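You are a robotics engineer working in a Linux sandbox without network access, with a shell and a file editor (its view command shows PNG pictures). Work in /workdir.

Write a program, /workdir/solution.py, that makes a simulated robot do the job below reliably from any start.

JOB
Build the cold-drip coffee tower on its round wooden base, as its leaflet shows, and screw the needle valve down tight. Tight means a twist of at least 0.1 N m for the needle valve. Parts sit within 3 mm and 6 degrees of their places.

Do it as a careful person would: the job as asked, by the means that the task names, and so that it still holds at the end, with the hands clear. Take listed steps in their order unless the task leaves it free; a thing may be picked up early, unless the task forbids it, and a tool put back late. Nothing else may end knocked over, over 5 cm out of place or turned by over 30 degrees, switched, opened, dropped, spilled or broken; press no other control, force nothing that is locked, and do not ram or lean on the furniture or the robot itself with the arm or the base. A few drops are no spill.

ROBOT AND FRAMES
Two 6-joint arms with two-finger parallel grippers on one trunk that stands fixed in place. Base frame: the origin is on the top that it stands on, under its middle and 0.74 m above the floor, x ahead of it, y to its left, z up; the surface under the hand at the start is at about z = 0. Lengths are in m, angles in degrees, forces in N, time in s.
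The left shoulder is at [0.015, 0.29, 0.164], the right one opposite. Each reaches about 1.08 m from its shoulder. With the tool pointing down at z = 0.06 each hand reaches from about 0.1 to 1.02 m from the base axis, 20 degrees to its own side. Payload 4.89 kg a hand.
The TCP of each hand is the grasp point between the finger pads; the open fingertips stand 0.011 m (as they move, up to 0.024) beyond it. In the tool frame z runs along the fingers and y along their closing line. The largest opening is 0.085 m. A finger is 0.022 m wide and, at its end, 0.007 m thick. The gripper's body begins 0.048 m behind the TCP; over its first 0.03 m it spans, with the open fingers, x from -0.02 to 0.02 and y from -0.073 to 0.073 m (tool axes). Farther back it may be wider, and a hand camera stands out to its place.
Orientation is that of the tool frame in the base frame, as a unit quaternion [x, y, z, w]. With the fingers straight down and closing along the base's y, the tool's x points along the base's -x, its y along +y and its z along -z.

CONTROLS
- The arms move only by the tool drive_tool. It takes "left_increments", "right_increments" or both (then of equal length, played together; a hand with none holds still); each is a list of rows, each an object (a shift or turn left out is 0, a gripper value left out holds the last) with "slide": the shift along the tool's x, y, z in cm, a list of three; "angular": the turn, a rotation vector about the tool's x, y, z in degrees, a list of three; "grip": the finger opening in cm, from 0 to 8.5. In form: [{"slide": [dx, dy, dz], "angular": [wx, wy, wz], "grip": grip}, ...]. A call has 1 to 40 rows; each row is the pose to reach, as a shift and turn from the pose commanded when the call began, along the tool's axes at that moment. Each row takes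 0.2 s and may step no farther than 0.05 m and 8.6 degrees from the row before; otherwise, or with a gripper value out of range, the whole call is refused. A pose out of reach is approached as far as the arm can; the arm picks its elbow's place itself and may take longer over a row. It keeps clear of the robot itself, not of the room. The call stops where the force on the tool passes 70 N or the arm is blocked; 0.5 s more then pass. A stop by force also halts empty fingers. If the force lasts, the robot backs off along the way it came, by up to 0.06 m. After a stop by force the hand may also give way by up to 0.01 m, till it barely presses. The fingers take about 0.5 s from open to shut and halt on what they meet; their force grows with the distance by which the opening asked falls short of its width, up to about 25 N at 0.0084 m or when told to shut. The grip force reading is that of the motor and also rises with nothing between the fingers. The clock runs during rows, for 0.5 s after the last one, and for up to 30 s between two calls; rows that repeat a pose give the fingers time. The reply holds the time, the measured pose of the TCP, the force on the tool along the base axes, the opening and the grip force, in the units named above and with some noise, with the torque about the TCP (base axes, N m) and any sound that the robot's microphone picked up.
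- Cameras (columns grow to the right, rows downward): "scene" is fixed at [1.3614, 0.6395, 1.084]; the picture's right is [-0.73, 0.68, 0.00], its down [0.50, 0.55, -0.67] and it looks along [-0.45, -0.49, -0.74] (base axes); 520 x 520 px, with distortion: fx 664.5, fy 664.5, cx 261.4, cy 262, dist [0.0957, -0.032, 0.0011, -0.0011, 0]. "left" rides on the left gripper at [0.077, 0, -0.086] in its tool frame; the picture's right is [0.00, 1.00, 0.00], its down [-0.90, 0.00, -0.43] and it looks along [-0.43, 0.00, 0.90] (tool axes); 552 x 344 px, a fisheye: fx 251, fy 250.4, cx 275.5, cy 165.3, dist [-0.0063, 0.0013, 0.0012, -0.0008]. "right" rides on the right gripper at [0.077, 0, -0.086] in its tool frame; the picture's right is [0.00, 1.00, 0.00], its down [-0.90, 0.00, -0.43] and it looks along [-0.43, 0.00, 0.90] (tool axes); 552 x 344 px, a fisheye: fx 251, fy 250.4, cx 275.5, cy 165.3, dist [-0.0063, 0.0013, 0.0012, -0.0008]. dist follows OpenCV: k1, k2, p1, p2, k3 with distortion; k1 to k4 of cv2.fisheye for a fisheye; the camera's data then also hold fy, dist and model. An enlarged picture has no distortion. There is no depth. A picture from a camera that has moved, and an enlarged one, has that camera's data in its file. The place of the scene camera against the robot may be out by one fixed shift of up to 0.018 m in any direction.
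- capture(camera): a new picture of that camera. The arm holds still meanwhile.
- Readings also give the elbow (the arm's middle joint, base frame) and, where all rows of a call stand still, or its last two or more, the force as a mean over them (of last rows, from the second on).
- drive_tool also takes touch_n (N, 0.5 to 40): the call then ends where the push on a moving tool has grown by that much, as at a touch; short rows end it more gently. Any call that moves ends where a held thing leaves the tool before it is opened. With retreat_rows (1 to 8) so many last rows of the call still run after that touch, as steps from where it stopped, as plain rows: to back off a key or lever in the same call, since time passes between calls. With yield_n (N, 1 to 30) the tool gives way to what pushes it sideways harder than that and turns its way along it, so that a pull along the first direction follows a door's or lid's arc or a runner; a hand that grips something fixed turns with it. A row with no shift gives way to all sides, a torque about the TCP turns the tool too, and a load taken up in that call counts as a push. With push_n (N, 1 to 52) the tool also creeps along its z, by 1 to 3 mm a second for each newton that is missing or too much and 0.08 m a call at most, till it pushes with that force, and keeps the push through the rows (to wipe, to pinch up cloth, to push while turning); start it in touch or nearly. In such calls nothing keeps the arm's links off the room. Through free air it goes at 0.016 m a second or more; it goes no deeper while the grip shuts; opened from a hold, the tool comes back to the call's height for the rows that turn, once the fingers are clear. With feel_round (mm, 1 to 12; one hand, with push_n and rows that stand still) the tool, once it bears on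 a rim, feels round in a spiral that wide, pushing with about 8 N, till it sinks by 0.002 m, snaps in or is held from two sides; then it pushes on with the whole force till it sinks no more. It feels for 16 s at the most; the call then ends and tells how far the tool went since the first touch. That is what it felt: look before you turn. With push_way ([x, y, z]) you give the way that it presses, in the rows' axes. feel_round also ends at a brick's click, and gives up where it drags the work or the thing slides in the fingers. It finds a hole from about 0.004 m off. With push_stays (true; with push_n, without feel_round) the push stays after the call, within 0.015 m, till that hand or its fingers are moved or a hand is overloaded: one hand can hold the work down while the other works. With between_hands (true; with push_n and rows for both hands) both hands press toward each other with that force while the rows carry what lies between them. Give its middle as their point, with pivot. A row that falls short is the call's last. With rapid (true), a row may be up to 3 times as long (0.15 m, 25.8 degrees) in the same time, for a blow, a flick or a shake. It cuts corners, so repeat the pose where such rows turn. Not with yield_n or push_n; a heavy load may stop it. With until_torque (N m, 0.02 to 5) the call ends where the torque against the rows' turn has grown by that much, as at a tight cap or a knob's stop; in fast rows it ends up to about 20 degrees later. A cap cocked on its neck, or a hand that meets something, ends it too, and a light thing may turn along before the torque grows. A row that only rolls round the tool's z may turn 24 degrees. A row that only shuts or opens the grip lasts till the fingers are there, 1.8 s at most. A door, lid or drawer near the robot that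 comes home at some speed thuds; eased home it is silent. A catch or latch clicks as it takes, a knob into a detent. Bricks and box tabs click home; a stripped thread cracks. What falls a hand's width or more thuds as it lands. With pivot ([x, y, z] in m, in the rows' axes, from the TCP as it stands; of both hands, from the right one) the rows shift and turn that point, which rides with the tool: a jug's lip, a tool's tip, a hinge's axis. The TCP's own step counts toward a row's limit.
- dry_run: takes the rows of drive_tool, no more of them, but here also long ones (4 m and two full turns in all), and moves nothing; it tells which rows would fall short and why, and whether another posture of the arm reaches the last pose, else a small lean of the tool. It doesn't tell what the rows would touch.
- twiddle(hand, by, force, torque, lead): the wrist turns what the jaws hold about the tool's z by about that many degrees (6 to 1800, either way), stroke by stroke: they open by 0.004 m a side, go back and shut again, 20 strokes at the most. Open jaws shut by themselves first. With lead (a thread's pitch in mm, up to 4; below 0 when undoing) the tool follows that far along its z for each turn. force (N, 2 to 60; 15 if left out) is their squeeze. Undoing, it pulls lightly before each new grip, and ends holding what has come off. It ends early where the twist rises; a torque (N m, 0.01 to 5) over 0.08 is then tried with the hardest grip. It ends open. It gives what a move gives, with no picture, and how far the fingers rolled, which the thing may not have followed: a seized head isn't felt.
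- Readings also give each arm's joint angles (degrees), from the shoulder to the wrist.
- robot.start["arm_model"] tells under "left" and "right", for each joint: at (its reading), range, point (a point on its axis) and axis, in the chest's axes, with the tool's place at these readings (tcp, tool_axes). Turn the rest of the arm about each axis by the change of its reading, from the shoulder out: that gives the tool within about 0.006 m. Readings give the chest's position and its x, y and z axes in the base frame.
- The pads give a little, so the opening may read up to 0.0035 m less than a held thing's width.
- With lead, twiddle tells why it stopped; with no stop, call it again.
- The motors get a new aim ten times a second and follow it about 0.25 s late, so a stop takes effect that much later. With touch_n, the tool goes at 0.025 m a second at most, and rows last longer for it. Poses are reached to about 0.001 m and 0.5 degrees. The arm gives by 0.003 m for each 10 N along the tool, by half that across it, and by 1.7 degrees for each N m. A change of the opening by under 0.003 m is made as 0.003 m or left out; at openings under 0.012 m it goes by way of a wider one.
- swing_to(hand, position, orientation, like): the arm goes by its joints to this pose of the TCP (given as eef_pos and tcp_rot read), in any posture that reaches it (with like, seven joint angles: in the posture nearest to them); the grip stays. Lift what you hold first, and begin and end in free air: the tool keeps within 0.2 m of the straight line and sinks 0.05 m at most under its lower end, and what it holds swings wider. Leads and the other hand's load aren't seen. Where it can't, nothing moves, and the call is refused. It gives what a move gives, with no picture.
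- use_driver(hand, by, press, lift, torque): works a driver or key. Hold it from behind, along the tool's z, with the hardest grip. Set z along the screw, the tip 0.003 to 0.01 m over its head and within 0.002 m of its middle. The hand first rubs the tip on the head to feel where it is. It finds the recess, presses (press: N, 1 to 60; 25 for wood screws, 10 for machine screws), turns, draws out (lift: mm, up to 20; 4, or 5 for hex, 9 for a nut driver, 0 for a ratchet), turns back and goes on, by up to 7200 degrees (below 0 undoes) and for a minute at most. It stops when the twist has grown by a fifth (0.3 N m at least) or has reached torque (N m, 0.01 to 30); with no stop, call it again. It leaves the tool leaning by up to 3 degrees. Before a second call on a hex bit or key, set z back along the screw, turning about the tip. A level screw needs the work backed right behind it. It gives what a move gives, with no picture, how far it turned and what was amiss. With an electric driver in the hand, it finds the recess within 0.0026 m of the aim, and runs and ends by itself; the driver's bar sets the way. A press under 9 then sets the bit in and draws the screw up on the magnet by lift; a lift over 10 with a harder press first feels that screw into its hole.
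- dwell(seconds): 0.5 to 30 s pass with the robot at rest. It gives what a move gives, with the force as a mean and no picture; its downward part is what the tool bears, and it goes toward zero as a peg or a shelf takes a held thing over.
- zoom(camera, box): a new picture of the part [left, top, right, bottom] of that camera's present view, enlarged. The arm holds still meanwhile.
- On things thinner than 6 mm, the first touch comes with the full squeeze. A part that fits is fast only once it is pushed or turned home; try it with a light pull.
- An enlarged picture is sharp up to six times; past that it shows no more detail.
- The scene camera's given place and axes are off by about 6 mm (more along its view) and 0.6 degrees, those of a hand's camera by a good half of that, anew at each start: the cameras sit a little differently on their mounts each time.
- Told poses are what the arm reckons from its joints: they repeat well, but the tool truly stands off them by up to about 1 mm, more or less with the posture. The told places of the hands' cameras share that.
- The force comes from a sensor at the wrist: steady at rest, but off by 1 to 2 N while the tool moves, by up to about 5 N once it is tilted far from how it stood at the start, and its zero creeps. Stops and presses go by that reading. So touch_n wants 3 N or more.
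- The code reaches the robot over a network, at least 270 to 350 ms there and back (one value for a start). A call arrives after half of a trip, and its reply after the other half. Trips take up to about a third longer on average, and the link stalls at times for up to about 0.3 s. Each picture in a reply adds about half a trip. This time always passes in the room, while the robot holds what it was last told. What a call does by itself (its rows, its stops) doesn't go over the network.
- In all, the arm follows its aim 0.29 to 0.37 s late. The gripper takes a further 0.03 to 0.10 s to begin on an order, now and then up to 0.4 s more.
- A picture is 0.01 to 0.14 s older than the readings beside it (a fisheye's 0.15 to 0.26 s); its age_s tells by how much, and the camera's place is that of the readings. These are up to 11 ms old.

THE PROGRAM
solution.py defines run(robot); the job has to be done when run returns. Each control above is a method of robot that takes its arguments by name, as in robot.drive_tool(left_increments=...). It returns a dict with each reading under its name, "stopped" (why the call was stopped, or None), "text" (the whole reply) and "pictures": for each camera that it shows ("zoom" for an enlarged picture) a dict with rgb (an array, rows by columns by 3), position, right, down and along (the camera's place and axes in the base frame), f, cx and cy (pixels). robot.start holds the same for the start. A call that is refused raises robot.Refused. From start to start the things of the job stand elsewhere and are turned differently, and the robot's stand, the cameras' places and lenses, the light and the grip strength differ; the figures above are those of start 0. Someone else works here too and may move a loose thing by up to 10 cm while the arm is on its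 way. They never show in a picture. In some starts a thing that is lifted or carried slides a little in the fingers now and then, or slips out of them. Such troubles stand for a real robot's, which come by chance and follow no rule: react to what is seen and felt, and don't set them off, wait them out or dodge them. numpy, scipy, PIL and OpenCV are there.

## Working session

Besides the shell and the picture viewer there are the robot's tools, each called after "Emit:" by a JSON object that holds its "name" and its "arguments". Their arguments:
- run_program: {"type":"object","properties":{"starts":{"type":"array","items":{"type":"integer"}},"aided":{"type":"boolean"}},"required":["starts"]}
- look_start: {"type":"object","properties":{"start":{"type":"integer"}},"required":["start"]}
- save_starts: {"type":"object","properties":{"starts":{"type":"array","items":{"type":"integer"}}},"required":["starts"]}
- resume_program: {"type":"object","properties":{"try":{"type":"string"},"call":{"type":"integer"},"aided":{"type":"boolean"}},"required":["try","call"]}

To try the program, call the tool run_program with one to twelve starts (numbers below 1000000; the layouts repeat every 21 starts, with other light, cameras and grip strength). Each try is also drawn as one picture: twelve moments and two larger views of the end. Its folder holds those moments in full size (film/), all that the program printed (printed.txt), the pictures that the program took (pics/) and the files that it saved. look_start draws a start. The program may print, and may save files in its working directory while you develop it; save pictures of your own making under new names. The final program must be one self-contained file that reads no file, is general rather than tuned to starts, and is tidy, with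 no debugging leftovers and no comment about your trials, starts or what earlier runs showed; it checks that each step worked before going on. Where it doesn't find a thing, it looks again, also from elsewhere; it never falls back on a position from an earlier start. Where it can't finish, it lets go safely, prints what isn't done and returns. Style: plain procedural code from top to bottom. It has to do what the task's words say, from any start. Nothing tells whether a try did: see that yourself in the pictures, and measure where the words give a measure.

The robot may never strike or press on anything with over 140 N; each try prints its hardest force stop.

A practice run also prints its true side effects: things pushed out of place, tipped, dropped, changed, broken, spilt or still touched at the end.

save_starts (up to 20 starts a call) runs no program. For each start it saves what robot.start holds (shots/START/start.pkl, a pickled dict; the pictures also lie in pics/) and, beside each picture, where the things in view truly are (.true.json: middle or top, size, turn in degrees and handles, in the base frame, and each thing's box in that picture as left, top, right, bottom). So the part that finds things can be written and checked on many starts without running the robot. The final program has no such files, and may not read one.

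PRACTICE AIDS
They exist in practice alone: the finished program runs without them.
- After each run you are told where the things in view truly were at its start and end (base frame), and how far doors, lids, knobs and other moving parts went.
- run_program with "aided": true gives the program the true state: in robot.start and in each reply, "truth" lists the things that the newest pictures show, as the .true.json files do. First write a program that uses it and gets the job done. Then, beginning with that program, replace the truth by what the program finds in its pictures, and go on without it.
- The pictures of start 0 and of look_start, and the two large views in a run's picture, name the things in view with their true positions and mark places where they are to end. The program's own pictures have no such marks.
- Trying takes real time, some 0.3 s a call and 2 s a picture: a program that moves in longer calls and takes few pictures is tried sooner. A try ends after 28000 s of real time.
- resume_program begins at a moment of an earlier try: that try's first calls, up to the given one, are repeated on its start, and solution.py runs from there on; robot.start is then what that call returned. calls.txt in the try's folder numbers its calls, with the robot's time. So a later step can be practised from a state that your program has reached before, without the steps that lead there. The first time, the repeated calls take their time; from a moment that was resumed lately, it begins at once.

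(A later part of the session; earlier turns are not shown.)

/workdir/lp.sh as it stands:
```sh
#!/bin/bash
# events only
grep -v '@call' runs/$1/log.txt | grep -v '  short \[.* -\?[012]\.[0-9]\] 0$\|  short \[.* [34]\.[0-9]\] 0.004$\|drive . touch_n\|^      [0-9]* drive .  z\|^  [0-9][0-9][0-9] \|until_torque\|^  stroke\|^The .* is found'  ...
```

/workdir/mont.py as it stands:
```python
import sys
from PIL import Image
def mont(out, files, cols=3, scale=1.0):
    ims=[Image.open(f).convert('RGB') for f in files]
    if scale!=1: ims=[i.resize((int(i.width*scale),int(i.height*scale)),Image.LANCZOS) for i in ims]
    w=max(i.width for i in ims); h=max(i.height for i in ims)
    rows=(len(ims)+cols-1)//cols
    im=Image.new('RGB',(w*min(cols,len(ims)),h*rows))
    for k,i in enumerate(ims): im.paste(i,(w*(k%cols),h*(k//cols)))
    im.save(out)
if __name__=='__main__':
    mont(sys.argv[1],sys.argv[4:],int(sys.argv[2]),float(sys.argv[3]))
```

Emit:
{"name": "run_program", "arguments": {"starts": [21,23,24,26,30,35], "aided": true}}

```text
start 21: the program ran to its end; ended at 385 s after 142 calls; force stops 0; side effects: dt valve is still touched; picture: runs/045_start21/film.png
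truly, at the start (base frame, m): tower base middle [0.797, -0.027, 0.01], turned 4.0 degrees; tower post middle [0.733, -0.193, 0.07], turned 90.0 degrees; tower post middle [0.687, -0.319, 0.07], turned 90.0 degrees; tower post middle [0.687, -0.277, 0.07], turned 90.0 degrees; tower post middle [0.687, -0.235, 0.07], turned 90.0 degrees; tower post middle [0.687, -0.193, 0.07], turned 90.0 degrees; tower post middle [0.687, -0.151, 0.07], turned 90.0 degrees; brass finial middle [0.795, -0.237, 0.013], turned 68.0 degrees; brass finial middle [0.805, -0.188, 0.013], turned -91.0 degrees; brass finial middle [0.663, 0.032, 0.013], turned -67.0 degrees; tower ring middle [0.946, 0.274, 0.01], turned 180.0 degrees; tower ring middle [0.752, 0.317, 0.01], turned -111.0 degrees; small carafe middle [0.774, 0.125, 0.036], turned 106.0 degrees; drip funnel middle [0.951, -0.019, 0.009], turned -165.0 degrees; amber coffee chamber middle [0.912, 0.106, 0.033], turned -37.0 degrees; stemmed filter middle [0.926, -0.118, 0.027], turned 155.0 degrees
truly, at the end (base frame, m): tower base middle [0.797, -0.027, 0.01], turned 4.0 degrees; tower post middle [0.733, -0.193, 0.07], turned 90.0 degrees; tower post middle [0.687, -0.319, 0.07], turned 90.0 degrees; tower post middle [0.687, -0.277, 0.07], turned 90.0 degrees; tower post middle [0.687, -0.235, 0.07], turned 90.0 degrees; tower post middle [0.687, -0.193, 0.07], turned 90.0 degrees; tower post middle [0.687, -0.151, 0.07], turned 90.0 degrees; brass finial middle [0.795, -0.237, 0.013], turned 68.0 degrees; brass finial middle [0.805, -0.188, 0.013], turned -91.0 degrees; brass finial middle [0.663, 0.032, 0.013], turned -67.0 degrees; tower ring middle [0.946, 0.274, 0.01], turned 180.0 degrees; tower ring middle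 [0.752, 0.317, 0.01], turned -111.0 degrees; small carafe middle [0.774, 0.125, 0.036], turned 106.0 degrees; drip funnel middle [0.951, -0.019, 0.009], turned -165.0 degrees; amber coffee chamber middle [0.912, 0.106, 0.033], turned -37.0 degrees; stemmed filter middle [0.926, -0.118, 0.027], turned 155.0 degrees
devjob.Trouble: there is no place to put the needle down

start 23: the program ran to its end; ended at 1959 s after 800 calls; force stops 0; side effects: none; picture: runs/045_start23/film.png
truly, at the start (base frame, m): tower base middle [0.826, -0.033, 0.01], turned 89.0 degrees; tower post middle [0.733, -0.193, 0.07], turned 90.0 degrees; tower post middle [0.687, -0.319, 0.07], turned 90.0 degrees; tower post middle [0.687, -0.277, 0.07], turned 90.0 degrees; tower post middle [0.687, -0.235, 0.07], turned 90.0 degrees; tower post middle [0.687, -0.193, 0.07], turned 90.0 degrees; tower post middle [0.687, -0.151, 0.07], turned 90.0 degrees; brass finial middle [0.954, -0.31, 0.013], turned 90.0 degrees; brass finial middle [0.717, -0.025, 0.013], turned -33.0 degrees; brass finial middle [0.912, -0.147, 0.013], turned 102.0 degrees; tower ring middle [0.915, 0.307, 0.01], turned -94.0 degrees; tower ring middle [0.734, 0.327, 0.01], turned 89.0 degrees; small carafe middle [0.728, 0.16, 0.036], turned 86.0 degrees; drip funnel middle [0.952, 0.176, 0.009], turned -66.0 degrees; amber coffee chamber middle [0.858, 0.147, 0.033], turned 82.0 degrees; stemmed filter middle [0.854, -0.181, 0.027], turned -59.0 degrees
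truly, at the end (base frame, m): tower base middle [0.825, -0.033, 0.01], turned 89.0 degrees; tower post middle [0.77, -0.032, 0.182], turned 97.0 degrees; tower post middle [0.851, -0.081, 0.067], turned 130.0 degrees; tower post middle [0.77, -0.032, 0.068], turned 89.0 degrees; tower post middle [0.853, 0.014, 0.182], turned -121.0 degrees; tower post middle [0.851, -0.082, 0.182], turned -167.0 degrees; tower post middle [0.853, 0.014, 0.068], turned 149.0 degrees; brass finial middle [0.769, -0.032, 0.254], turned 82.0 degrees; brass finial middle [0.85, -0.082, 0.254], turned 58.0 degrees; brass finial middle [0.853, 0.013, 0.254], turned 69.0 degrees; tower ring middle [0.825, -0.033, 0.125], turned -151.0 degrees; tower ring middle [0.825, -0.033, 0.24], turned -152.0 degrees; small carafe middle [0.825, -0.034, 0.052], turned 165.0 degrees; drip funnel middle [0.825, -0.033, 0.09], turned -68.0 degrees; amber coffee chamber middle [0.826, -0.033, 0.14], turned -165.0 degrees; stemmed filter middle [0.826, -0.034, 0.138], turned -60.0 degrees
DONE 800 1958.4 262.363018587

start 24: the program ran to its end; ended at 1707 s after 901 calls; force stops 0; side effects: dt valve is still touched; picture: runs/045_start24/film.png
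truly, at the start (base frame, m): tower base middle [0.82, -0.01, 0.01], turned 90.0 degrees; tower post middle [0.735, -0.205, 0.07], turned 91.0 degrees; tower post middle [0.692, -0.332, 0.07], turned 91.0 degrees; tower post middle [0.691, -0.29, 0.07], turned 91.0 degrees; tower post middle [0.69, -0.248, 0.07], turned 91.0 degrees; tower post middle [0.689, -0.206, 0.07], turned 91.0 degrees; tower post middle [0.689, -0.164, 0.07], turned 91.0 degrees; brass finial middle [0.705, -0.397, 0.013], turned 57.0 degrees; brass finial middle [0.767, -0.112, 0.013], turned -81.0 degrees; brass finial middle [0.805, -0.337, 0.013], turned -26.0 degrees; tower ring middle [0.928, 0.259, 0.01], turned 5.0 degrees; tower ring middle [0.739, 0.351, 0.01], turned -168.0 degrees; small carafe middle [0.77, 0.158, 0.036], turned 110.0 degrees; drip funnel middle [0.692, -0.028, 0.009], turned -32.0 degrees; amber coffee chamber middle [0.951, 0.116, 0.033], turned -18.0 degrees; stemmed filter middle [0.963, -0.29, 0.027], turned -14.0 degrees
truly, at the end (base frame, m): tower base middle [0.82, -0.01, 0.01], turned 90.0 degrees; tower post middle [0.765, -0.01, 0.183], turned 52.0 degrees; tower post middle [0.847, -0.057, 0.068], turned 141.0 degrees; tower post middle [0.765, -0.01, 0.068], turned 92.0 degrees; tower post middle [0.847, -0.057, 0.182], turned -148.0 degrees; tower post middle [0.847, 0.038, 0.182], turned 122.0 degrees; tower post middle [0.847, 0.038, 0.068], turned 101.0 degrees; brass finial middle [0.847, -0.057, 0.254], turned -43.0 degrees; brass finial middle [0.804, -0.159, 0.009], turned -138.0 degrees; brass finial middle [0.847, 0.038, 0.254], turned -167.0 degrees; tower ring middle [0.82, -0.01, 0.125], turned -30.0 degrees; tower ring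 middle [0.82, -0.01, 0.24], turned -30.0 degrees; small carafe middle [0.82, -0.01, 0.052], turned 160.0 degrees; drip funnel middle [0.82, -0.01, 0.09], turned -35.0 degrees; amber coffee chamber middle [0.82, -0.01, 0.14], turned -29.0 degrees; stemmed filter middle [0.821, -0.01, 0.138], turned -1.0 degrees
RuntimeError: call cap

start 26: the program ran to its end; ended at 609 s after 265 calls; force stops 0; side effects: none; picture: runs/045_start26/film.png
truly, at the start (base frame, m): tower base middle [0.827, -0.011, 0.01], turned 88.0 degrees; tower post middle [0.733, -0.193, 0.07], turned 90.0 degrees; tower post middle [0.687, -0.319, 0.07], turned 90.0 degrees; tower post middle [0.687, -0.277, 0.07], turned 90.0 degrees; tower post middle [0.687, -0.235, 0.07], turned 90.0 degrees; tower post middle [0.687, -0.193, 0.07], turned 90.0 degrees; tower post middle [0.687, -0.151, 0.07], turned 90.0 degrees; brass finial middle [0.911, -0.318, 0.013], turned 27.0 degrees; brass finial middle [0.847, -0.307, 0.013], turned 56.0 degrees; brass finial middle [0.95, -0.344, 0.013], turned -51.0 degrees; tower ring middle [0.901, 0.35, 0.01], turned -83.0 degrees; tower ring middle [0.718, 0.3, 0.01], turned 95.0 degrees; small carafe middle [0.725, 0.138, 0.036], turned -77.0 degrees; drip funnel middle [0.851, 0.219, 0.009], turned -139.0 degrees; amber coffee chamber middle [0.837, 0.119, 0.033], turned 87.0 degrees; stemmed filter middle [0.94, -0.12, 0.027], turned -88.0 degrees
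truly, at the end (base frame, m): tower base middle [0.827, -0.011, 0.01], turned 88.0 degrees; tower post middle [0.733, -0.193, 0.07], turned 90.0 degrees; tower post middle [0.853, -0.059, 0.068], turned 149.0 degrees; tower post middle [0.772, -0.009, 0.068], turned 109.0 degrees; tower post middle [0.687, -0.235, 0.07], turned 90.0 degrees; tower post middle [0.687, -0.193, 0.07], turned 90.0 degrees; tower post middle [0.856, 0.036, 0.068], turned 118.0 degrees; brass finial middle [0.911, -0.318, 0.013], turned 27.0 degrees; brass finial middle [0.847, -0.307, 0.013], turned 56.0 degrees; brass finial middle [0.95, -0.344, 0.013], turned -51.0 degrees; tower ring middle [0.827, -0.011, 0.125], turned -152.0 degrees; tower ring middle [0.718, 0.3, 0.01], turned 95.0 degrees; small carafe middle [0.827, -0.012, 0.052], turned -19.0 degrees; drip funnel middle [0.827, -0.012, 0.09], turned -80.0 degrees; amber coffee chamber middle [0.827, -0.01, 0.14], turned -42.0 degrees; stemmed filter middle [0.827, -0.01, 0.138], turned -87.0 degrees
devjob.Trouble: the sieve is out of reach

start 30: the program ran to its end; ended at 1470 s after 592 calls; force stops 0; side effects: dt lid on the floor; picture: runs/045_start30/film.png
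truly, at the start (base frame, m): tower base middle [0.76, 0.188, 0.01], turned 5.0 degrees; tower post middle [0.776, -0.013, 0.07], turned 80.0 degrees; tower post middle [0.71, -0.13, 0.07], turned 80.0 degrees; tower post middle [0.717, -0.088, 0.07], turned 80.0 degrees; tower post middle [0.724, -0.047, 0.07], turned 80.0 degrees; tower post middle [0.731, -0.005, 0.07], turned 80.0 degrees; tower post middle [0.738, 0.036, 0.07], turned 80.0 degrees; brass finial middle [0.846, -0.026, 0.013], turned 52.0 degrees; brass finial middle [0.84, -0.105, 0.013], turned -131.0 degrees; brass finial middle [0.726, -0.207, 0.013], turned 73.0 degrees; tower ring middle [0.901, 0.556, 0.01], turned 177.0 degrees; tower ring middle [0.73, 0.475, 0.01], turned 90.0 degrees; small carafe middle [0.736, 0.323, 0.036], turned 99.0 degrees; drip funnel middle [0.92, 0.285, 0.009], turned 10.0 degrees; amber coffee chamber middle [0.889, 0.404, 0.033], turned -39.0 degrees; stemmed filter middle [0.881, 0.188, 0.027], turned 92.0 degrees
truly, at the end (base frame, m): tower base middle [0.76, 0.188, 0.01], turned 6.0 degrees; tower post middle [0.716, 0.155, 0.182], turned 77.0 degrees; tower post middle [0.81, 0.165, 0.067], turned 77.0 degrees; tower post middle [0.755, 0.242, 0.068], turned 77.0 degrees; tower post middle [0.715, 0.155, 0.067], turned 76.0 degrees; tower post middle [0.81, 0.165, 0.182], turned 77.0 degrees; tower post middle [0.754, 0.242, 0.182], turned 76.0 degrees; brass finial middle [0.755, 0.242, 0.254], turned 27.0 degrees; brass finial middle [0.811, 0.165, 0.254], turned 179.0 degrees; brass finial middle [0.716, 0.155, 0.254], turned -16.0 degrees; tower ring middle [0.76, 0.187, 0.24], turned 126.0 degrees; tower ring middle [0.76, 0.187, 0.125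], turned 126.0 degrees; small carafe middle [0.76, 0.188, 0.052], turned 79.0 degrees; drip funnel middle [0.76, 0.187, 0.09], turned 15.0 degrees; amber coffee chamber middle [0.76, 0.187, 0.14], turned -23.0 degrees; stemmed filter middle [0.761, 0.187, 0.138], turned -130.0 degrees
devjob.Trouble: the lid is out of reach

start 35: the program ran to its end; ended at 1643 s after 901 calls; force stops 0; side effects: dt shelf2 is still touched; picture: runs/045_start35/film.png
truly, at the start (base frame, m): tower base middle [0.844, 0.038, 0.01], turned -170.0 degrees; tower post middle [0.742, -0.132, 0.07], turned 84.0 degrees; tower post middle [0.682, -0.253, 0.07], turned 84.0 degrees; tower post middle [0.687, -0.211, 0.07], turned 84.0 degrees; tower post middle [0.691, -0.169, 0.07], turned 84.0 degrees; tower post middle [0.696, -0.128, 0.07], turned 84.0 degrees; tower post middle [0.7, -0.086, 0.07], turned 84.0 degrees; brass finial middle [0.691, 0.001, 0.013], turned 165.0 degrees; brass finial middle [0.885, -0.226, 0.013], turned -52.0 degrees; brass finial middle [0.853, -0.292, 0.013], turned -109.0 degrees; tower ring middle [0.919, 0.336, 0.01], turned 89.0 degrees; tower ring middle [0.758, 0.372, 0.01], turned 86.0 degrees; small carafe middle [0.8, 0.185, 0.036], turned -8.0 degrees; drip funnel middle [0.939, -0.138, 0.009], turned 132.0 degrees; amber coffee chamber middle [0.918, 0.183, 0.033], turned -55.0 degrees; stemmed filter middle [0.967, -0.045, 0.027], turned 14.0 degrees
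truly, at the end (base frame, m): tower base middle [0.844, 0.038, 0.01], turned -170.0 degrees; tower post middle [0.741, -0.132, 0.07], turned 84.0 degrees; tower post middle [0.856, -0.025, 0.068], turned 42.0 degrees; tower post middle [0.792, 0.056, 0.068], turned 154.0 degrees; tower post middle [0.893, 0.067, 0.068], turned 165.0 degrees; tower post middle [0.695, -0.127, 0.07], turned 84.0 degrees; tower post middle [0.699, -0.086, 0.07], turned 84.0 degrees; brass finial middle [0.691, 0.001, 0.013], turned 165.0 degrees; brass finial middle [0.885, -0.226, 0.013], turned -52.0 degrees; brass finial middle [0.853, -0.292, 0.013], turned -109.0 degrees; tower ring middle [0.828, 0.166, 0.021], turned 35.0 degrees; tower ring middle [0.843, 0.038, 0.147], turned 72.0 degrees; small carafe middle [0.844, 0.036, 0.052], turned 42.0 degrees; drip funnel middle [0.84, -0.052, 0.014], turned -55.0 degrees; amber coffee chamber middle [0.922, 0.188, 0.033], turned -62.0 degrees; stemmed filter middle [0.909, -0.057, 0.027], turned 6.0 degrees
RuntimeError: call cap
```

```bash
cd /workdir; for s in 21 26; do echo "== $s"; bash lp.sh 045_start$s 80 | cut -c1-2500; echo; done
```

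```text
== 21
{np.str_('filter'): 0.6, np.str_('chamber'): 0.6, np.str_('vessel'): 0.6, 'finia;survey [] 4;surveyed;learnt;pull funnel right [0.9] [220] [-12] [-56.6 56.6];INJECTED needle [795 -123 53] @ 67;!! the needle has slipped out of the fingers.;search needle 1 [770.3 -102.1 8.1] [-0.9 0.4 0.1] 0.4924;relocate needle 0.4951 [840 -544.6 3] [0 1 0.1];take needle merit=0.9 hand=right turn=180 lean=-80 style=9;INJECTED needle [839 -151 43] @ 82;!! the needle has slipped out of the fingers.;search needle 1 [776.1 -111.9 7.8] [-0.8 0.5 0.1] 0.4998;relocate needle 0.5612 [651.4 167.7 3] [0.9 0.5 0.1];take needle merit=0.9 hand=left turn=180 lean=-80 style=9;INJECTED needle [794 -80 56] @ 99;!! the needle has slipped out of the fingers.;search needle 1 [766.2 -109.3 1.5] [-0.9 0.5 0.2] 0.4609;relocate needle 0.4951 [840 -544.6 3] [0 1 0.1];take needle merit=0.9 hand=right turn=180 lean=-80 style=9;!! the right hand cannot bring the needle to its place.;!! there is no place to put the needle down.;!! there is no place to put the needle down.;!! there is no place to put the needle down.;!! there is no place to put the needle down.;!! there is no place to put the needle down.;!! there is no place to put the needle down.;!! there is no place to put the needle down.;!! there is no place to put the needle down.;!! there is no place to put the needle down.;!! there is no place to put the needle down.;!! there is no place to put the needle down.;!! there is no place to put the needle down.;!! there is no place to put the needle down.;!! there is no place to put the needle down.;!! there is no place to put the needle down.;!! there is no place to put the needle down.;!! there is no place to put the needle down.;staged;!! there is no place to put the needle down.;!! there is no place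 to put the needle down.;!! there is no place to put the needle down.;!! there is no place to put the needle down.;!! there is no place to put the needle down.;!! there is no place to put the needle down.;!! there is no place to put the needle down.;Traceback (most recent call last):;File "/workdir/src/n_build.py", line 25, in persist;put_back(job, hand);~~~~~~~~^^^^^^^^^^^;File "/workdir/src/n_build.py", line 16, in put_back;raise Trouble(f"there is no place to put the {thing['kind']} down");devjob.Trouble: there is no place to put the needle down;

== 26
{np.str_('vessel'): 0.6, np.str_('lid'): 0.6, np.str_('carafe'): 0.6, 'finial': ;survey [] 4;surveyed;learnt;pull sieve left [0.9] [130] [-12] [-21.2 21.2];INJECTED needle [843 -65 53] @ 68;!! the needle has slipped out of the fingers.;search needle 1 [755.4 -120.6 -0.5] [-1 0.1 0.2] 0.5215;staged;@89 carafe [827 -12 52];@104 funnel [827 -12 90];@119 post [856 36 68];short [-0.1 -0.2 7.6] 0;short [-0.4 -0.4 6.5] 0;short [0.9 -0.2 6.4] 0;short [0.1 1.5 8.9] 0;@173 post [852 -59 68];short [-0.4 -0.3 6.3] 0;@197 post [772 -9 68];@219 ring [827 -11 125];!! the chamber has slipped out of the fingers.;@228 chamber [824 203 28];search chamber 1 [822.7 201.5 26.8] [-0.1 1 0.2] 0.6186;take chamber merit=0.639 hand=left turn=179 width=0.055 lean=-65 style=2;@246 chamber [827 -10 140];short [-0.3 0.1 20.8] 0.021;@262 filter [827 -10 138];!! the sieve is out of reach.;!! the sieve is out of reach.;!! the sieve is out of reach.;!! the sieve is out of reach.;!! the sieve is out of reach.;!! the sieve is out of reach.;!! the sieve is out of reach.;Traceback (most recent call last):;File "/workdir/src/n_build.py", line 29, in persist;return action(job, *arguments);File "/workdir/src/n_build.py", line 57, in build_step;raise Trouble(f"the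 {seat['kind']} is out of reach");devjob.Trouble: the sieve is out of reach;
```

```bash
cd /workdir && sed -n '/INJECTED/,$p' runs/045_start21/log.txt | grep -v '@call' | cut -c1-190 | head -60; echo; sed -n '/INJECTED/,/staged/p' runs/045_start26/log.txt | cut -c1-190
```

```text
INJECTED needle [795 -123 53] @ 67
Trying again, because the needle has slipped out of the fingers.
  008 suspects needle @70 0.67/1.0[770 -101 8]z0.1 0.20/0.9[725 -48 8]z0.1 0.18/0.7[757 -152 8]z0.1
  009 examine needle @75 0.49/1.0[770 -102 8]z0.1 0.49/1.0[770 -102 8]z0.1 0.49/1.0[770 -102 8]z0.1
  search needle 1 [770.3 -102.1 8.1] [-0.9 0.4 0.1] 0.4924
The needle is found, fallen over.
plan relocate needle 0.4951 [840.0 -544.6 3.0] [0.0 1.0 0.1]
plan take needle merit=0.9 hand=right turn=180 opening=0.022 lean=-80 style=9
  010 look needle agree 0.62 view 0.89 d=[1.2 2.4 -1.7] rot=[0.0 -0.0 0.6] at [812.4 -117.6 1.7]
      79 drive r touch_n z=42.3 F=[0.2 0.5 0.3] M=[-0.05 -0.01 0.00] w=21.5 g=0 
      80 drive r  z=42.3 F=[0.1 0.5 0.4] M=[-0.04 -0.02 0.00] w=13.3 g=36 
INJECTED needle [839 -151 43] @ 82
Trying again, because the needle has slipped out of the fingers.
  011 suspects needle @85 0.68/1.0[776 -111 8]z0.1 0.47/1.0[787 -118 8]z0.1 0.20/0.7[758 -157 8]z0.1
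  012 examine needle @90 0.50/1.0[776 -112 8]z0.1 0.50/1.0[776 -112 8]z0.1 0.50/1.0[776 -112 8]z0.1
  search needle 1 [776.1 -111.9 7.8] [-0.8 0.5 0.1] 0.4998
The needle is found, fallen over.
plan relocate needle 0.5612 [651.4 167.7 3.0] [0.9 0.5 0.1]
plan take needle merit=0.9 hand=left turn=180 opening=0.022 lean=-80 style=9
  013 look needle agree 0.61 view 0.91 d=[0.3 1.5 -1.2] rot=[0.0 0.0 0.4] at [814.2 -134.1 1.9]
      95 drive l touch_n z=41.9 F=[0.9 -0.2 -0.4] M=[0.05 0.15 0.02] w=21.8 g=0 
      96 drive l  z=42.3 F=[1.8 0.5 0.5] M=[0.00 0.22 0.00] w=13.3 g=36 
INJECTED needle [794 -80 56] @ 99
Trying again, because the needle has slipped out of the fingers.
  014 suspects needle @101 0.61/1.0[766 -113 8]z0.1 0.39/1.0[778 -119 8]z0.1 0.16/0.7[630 10 8]z0.1
  015 examine needle @106 0.46/1.0[766 -109 1]z0.2 0.45/1.0[768 -110 8]z0.1 0.44/1.0[768 -110 8]z0.1
  search needle 1 [766.2 -109.3 1.5] [-0.9 0.5 0.2] 0.4609
The needle is found, fallen over.
plan relocate needle 0.4951 [840.0 -544.6 3.0] [0.0 1.0 0.1]
plan take needle merit=0.9 hand=right turn=180 opening=0.022 lean=-80 style=9
  016 look needle agree 0.53 view 0.92 d=[2.7 3.5 -0.9] rot=[0.0 -0.0 1.9] at [807.3 -126.4 -10.2]
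      110 drive r touch_n z=41.2 F=[0.1 0.4 0.5] M=[0.01 -0.02 0.00] w=21.8 g=0 
      111 drive r  z=41.6 F=[-0.5 0.2 1.0] M=[0.05 -0.06 0.01] w=13.3 g=36 
  017 hold needle agree 0.70 view 0.64 d=[17.6 2.3 0.5] rot=[4.0 -44.1 7.6] at [856.0 -542.9 37.6]
Trying again, because the right hand cannot bring the needle to its place.
  018 hold needle agree 0.71 view 0.64 d=[-0.0 -0.0 -0.0] rot=[-0.0 0.1 -0.0] at [856.0 -542.9 37.6]
Trying again, because there is no place to put the needle down.
  019 hold needle agree 0.71 view 0.64 d=[-0.0 -0.0 0.0] rot=[-0.0 0.1 -0.0] at [856.0 -542.9 37.6]
Trying again, because there is no place to put the needle down.
  020 hold needle agree 0.70 view 0.64 d=[-0.0 0.0 0.0] rot=[-0.0 0.1 -0.0] at [856.0 -542.9 37.6]
Trying again, because there is no place to put the needle down.
  021 hold needle agree 0.70 view 0.64 d=[-0.0 -0.0 -0.1] rot=[-0.0 0.1 0.0] at [855.9 -542.9 37.5]
  022 hold needle agree 0.70 view 0.64 d=[0.0 -0.0 0.0] rot=[-0.0 0.1 0.0] at [856.0 -542.9 37.6]
Trying again, because there is no place to put the needle down.
  023 hold needle agree 0.71 view 0.64 d=[-0.0 -0.0 0.0] rot=[-0.0 0.1 -0.0] at [856.0 -543.0 37.6]
Trying again, because there is no place to put the needle down.
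  024 hold needle agree 0.70 view 0.64 d=[-0.0 -0.0 -0.0] rot=[-0.0 0.1 -0.0] at [856.0 -543.0 37.6]
Trying again, because there is no place to put the needle down.
  025 hold needle agree 0.70 view 0.64 d=[-0.0 0.0 0.0] rot=[-0.0 0.1 -0.0] at [855.9 -543.0 37.6]
Trying again, because there is no place to put the needle down.
  026 hold needle agree 0.70 view 0.64 d=[-0.0 -0.0 0.0] rot=[-0.0 0.1 -0.0] at [855.9 -543.0 37.6]
Trying again, because there is no place to put the needle down.
  027 hold needle agree 0.70 view 0.64 d=[-0.0 -0.0 0.0] rot=[-0.0 0.1 -0.0] at [855.9 -543.0 37.6]
Trying again, because there is no place to put the needle down.
  028 hold needle agree 0.70 view 0.64 d=[-0.0 -0.0 0.0] rot=[-0.0 0.1 -0.0] at [855.9 -543.0 37.7]
Trying again, because there is no place to put the needle down.
  029 hold needle agree 0.70 view 0.64 d=[-0.0 -0.0 0.0] rot=[-0.0 0.1 -0.0] at [855.9 -543.0 37.7]
  030 hold needle agree 0.70 view 0.64 d=[-0.0 -0.0 0.0] rot=[-0.0 0.1 -0.0] at [855.9 -543.0 37.7]
Trying again, because there is no place to put the needle down.
  031 hold needle agree 0.70 view 0.64 d=[-0.0 -0.0 0.0] rot=[-0.0 0.1 -0.0] at [855.9 -543.0 37.8]

INJECTED needle [843 -65 53] @ 68
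Trying again, because the needle has slipped out of the fingers.
  008 suspects needle @70 0.62/1.0[758 -122 8]z0.1 0.35/0.6[754 -173 8]z0.1 0.32/0.6[754 -159 8]z0.1
  009 examine needle @75 0.52/1.0[755 -121 -1]z0.2 0.52/1.0[755 -121 -1]z0.2 0.50/1.0[757 -121 7]z0.1
  search needle 1 [755.4 -120.6 -0.5] [-1.0 0.1 0.2] 0.5215
The needle is found, fallen over.
plan staged
```

```bash
cd /workdir && python3 mont.py tmp/m.png 2 0.62 runs/045_start21/ov009.jpg runs/045_start21/ov015.jpg runs/045_start26/ov009.jpg runs/045_start21/ov016.jpg
```

```text
(no output)
```

View /workdir/tmp/m.png

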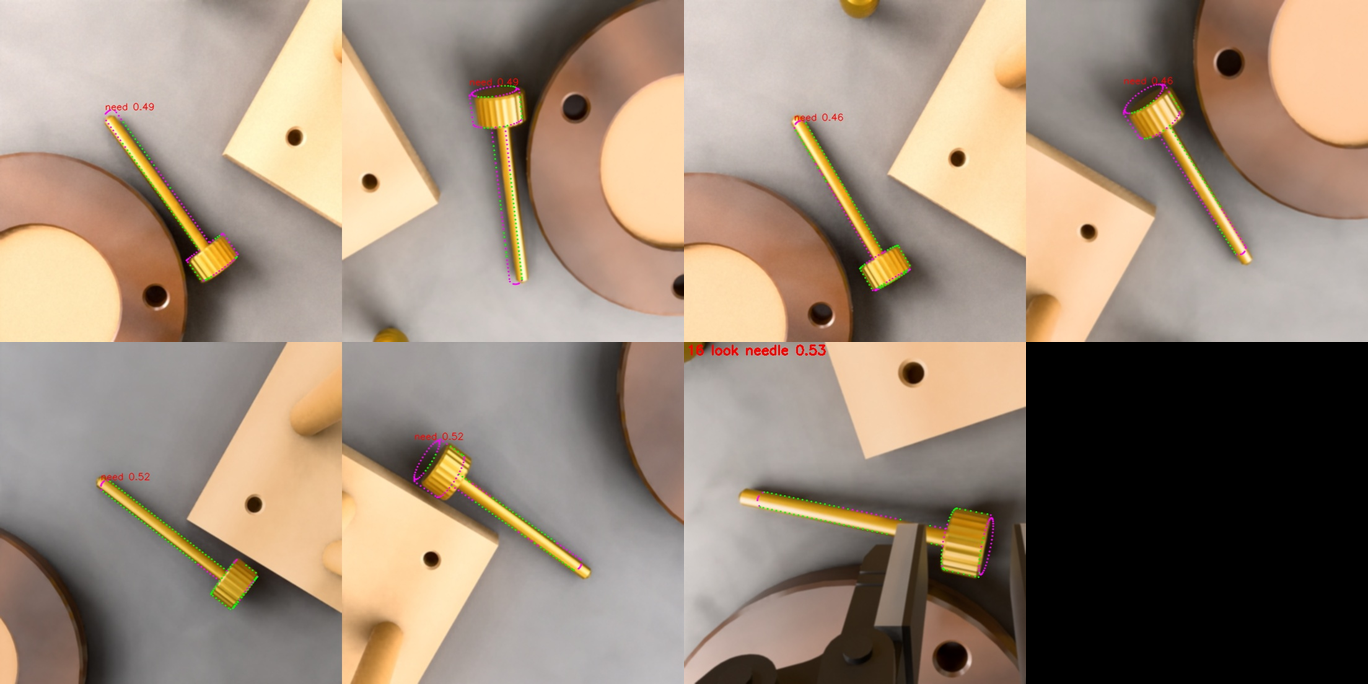

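```bash
cd /workdir && wc -l src/*
```

```text
    28 src/a_head.py
    84 src/b_arm.py
    74 src/c_parts.py
   190 src/d_room.py
    90 src/e_move.py
   244 src/f_sight.py
    15 src/g_look.py
   221 src/h_find.py
   127 src/i_plan.py
    95 src/j_survey.py
   302 src/k_act.py
   338 src/l_stage.py
    96 src/m_screw.py
    88 src/n_build.py
    31 src/o_run.py
  2023 total
```

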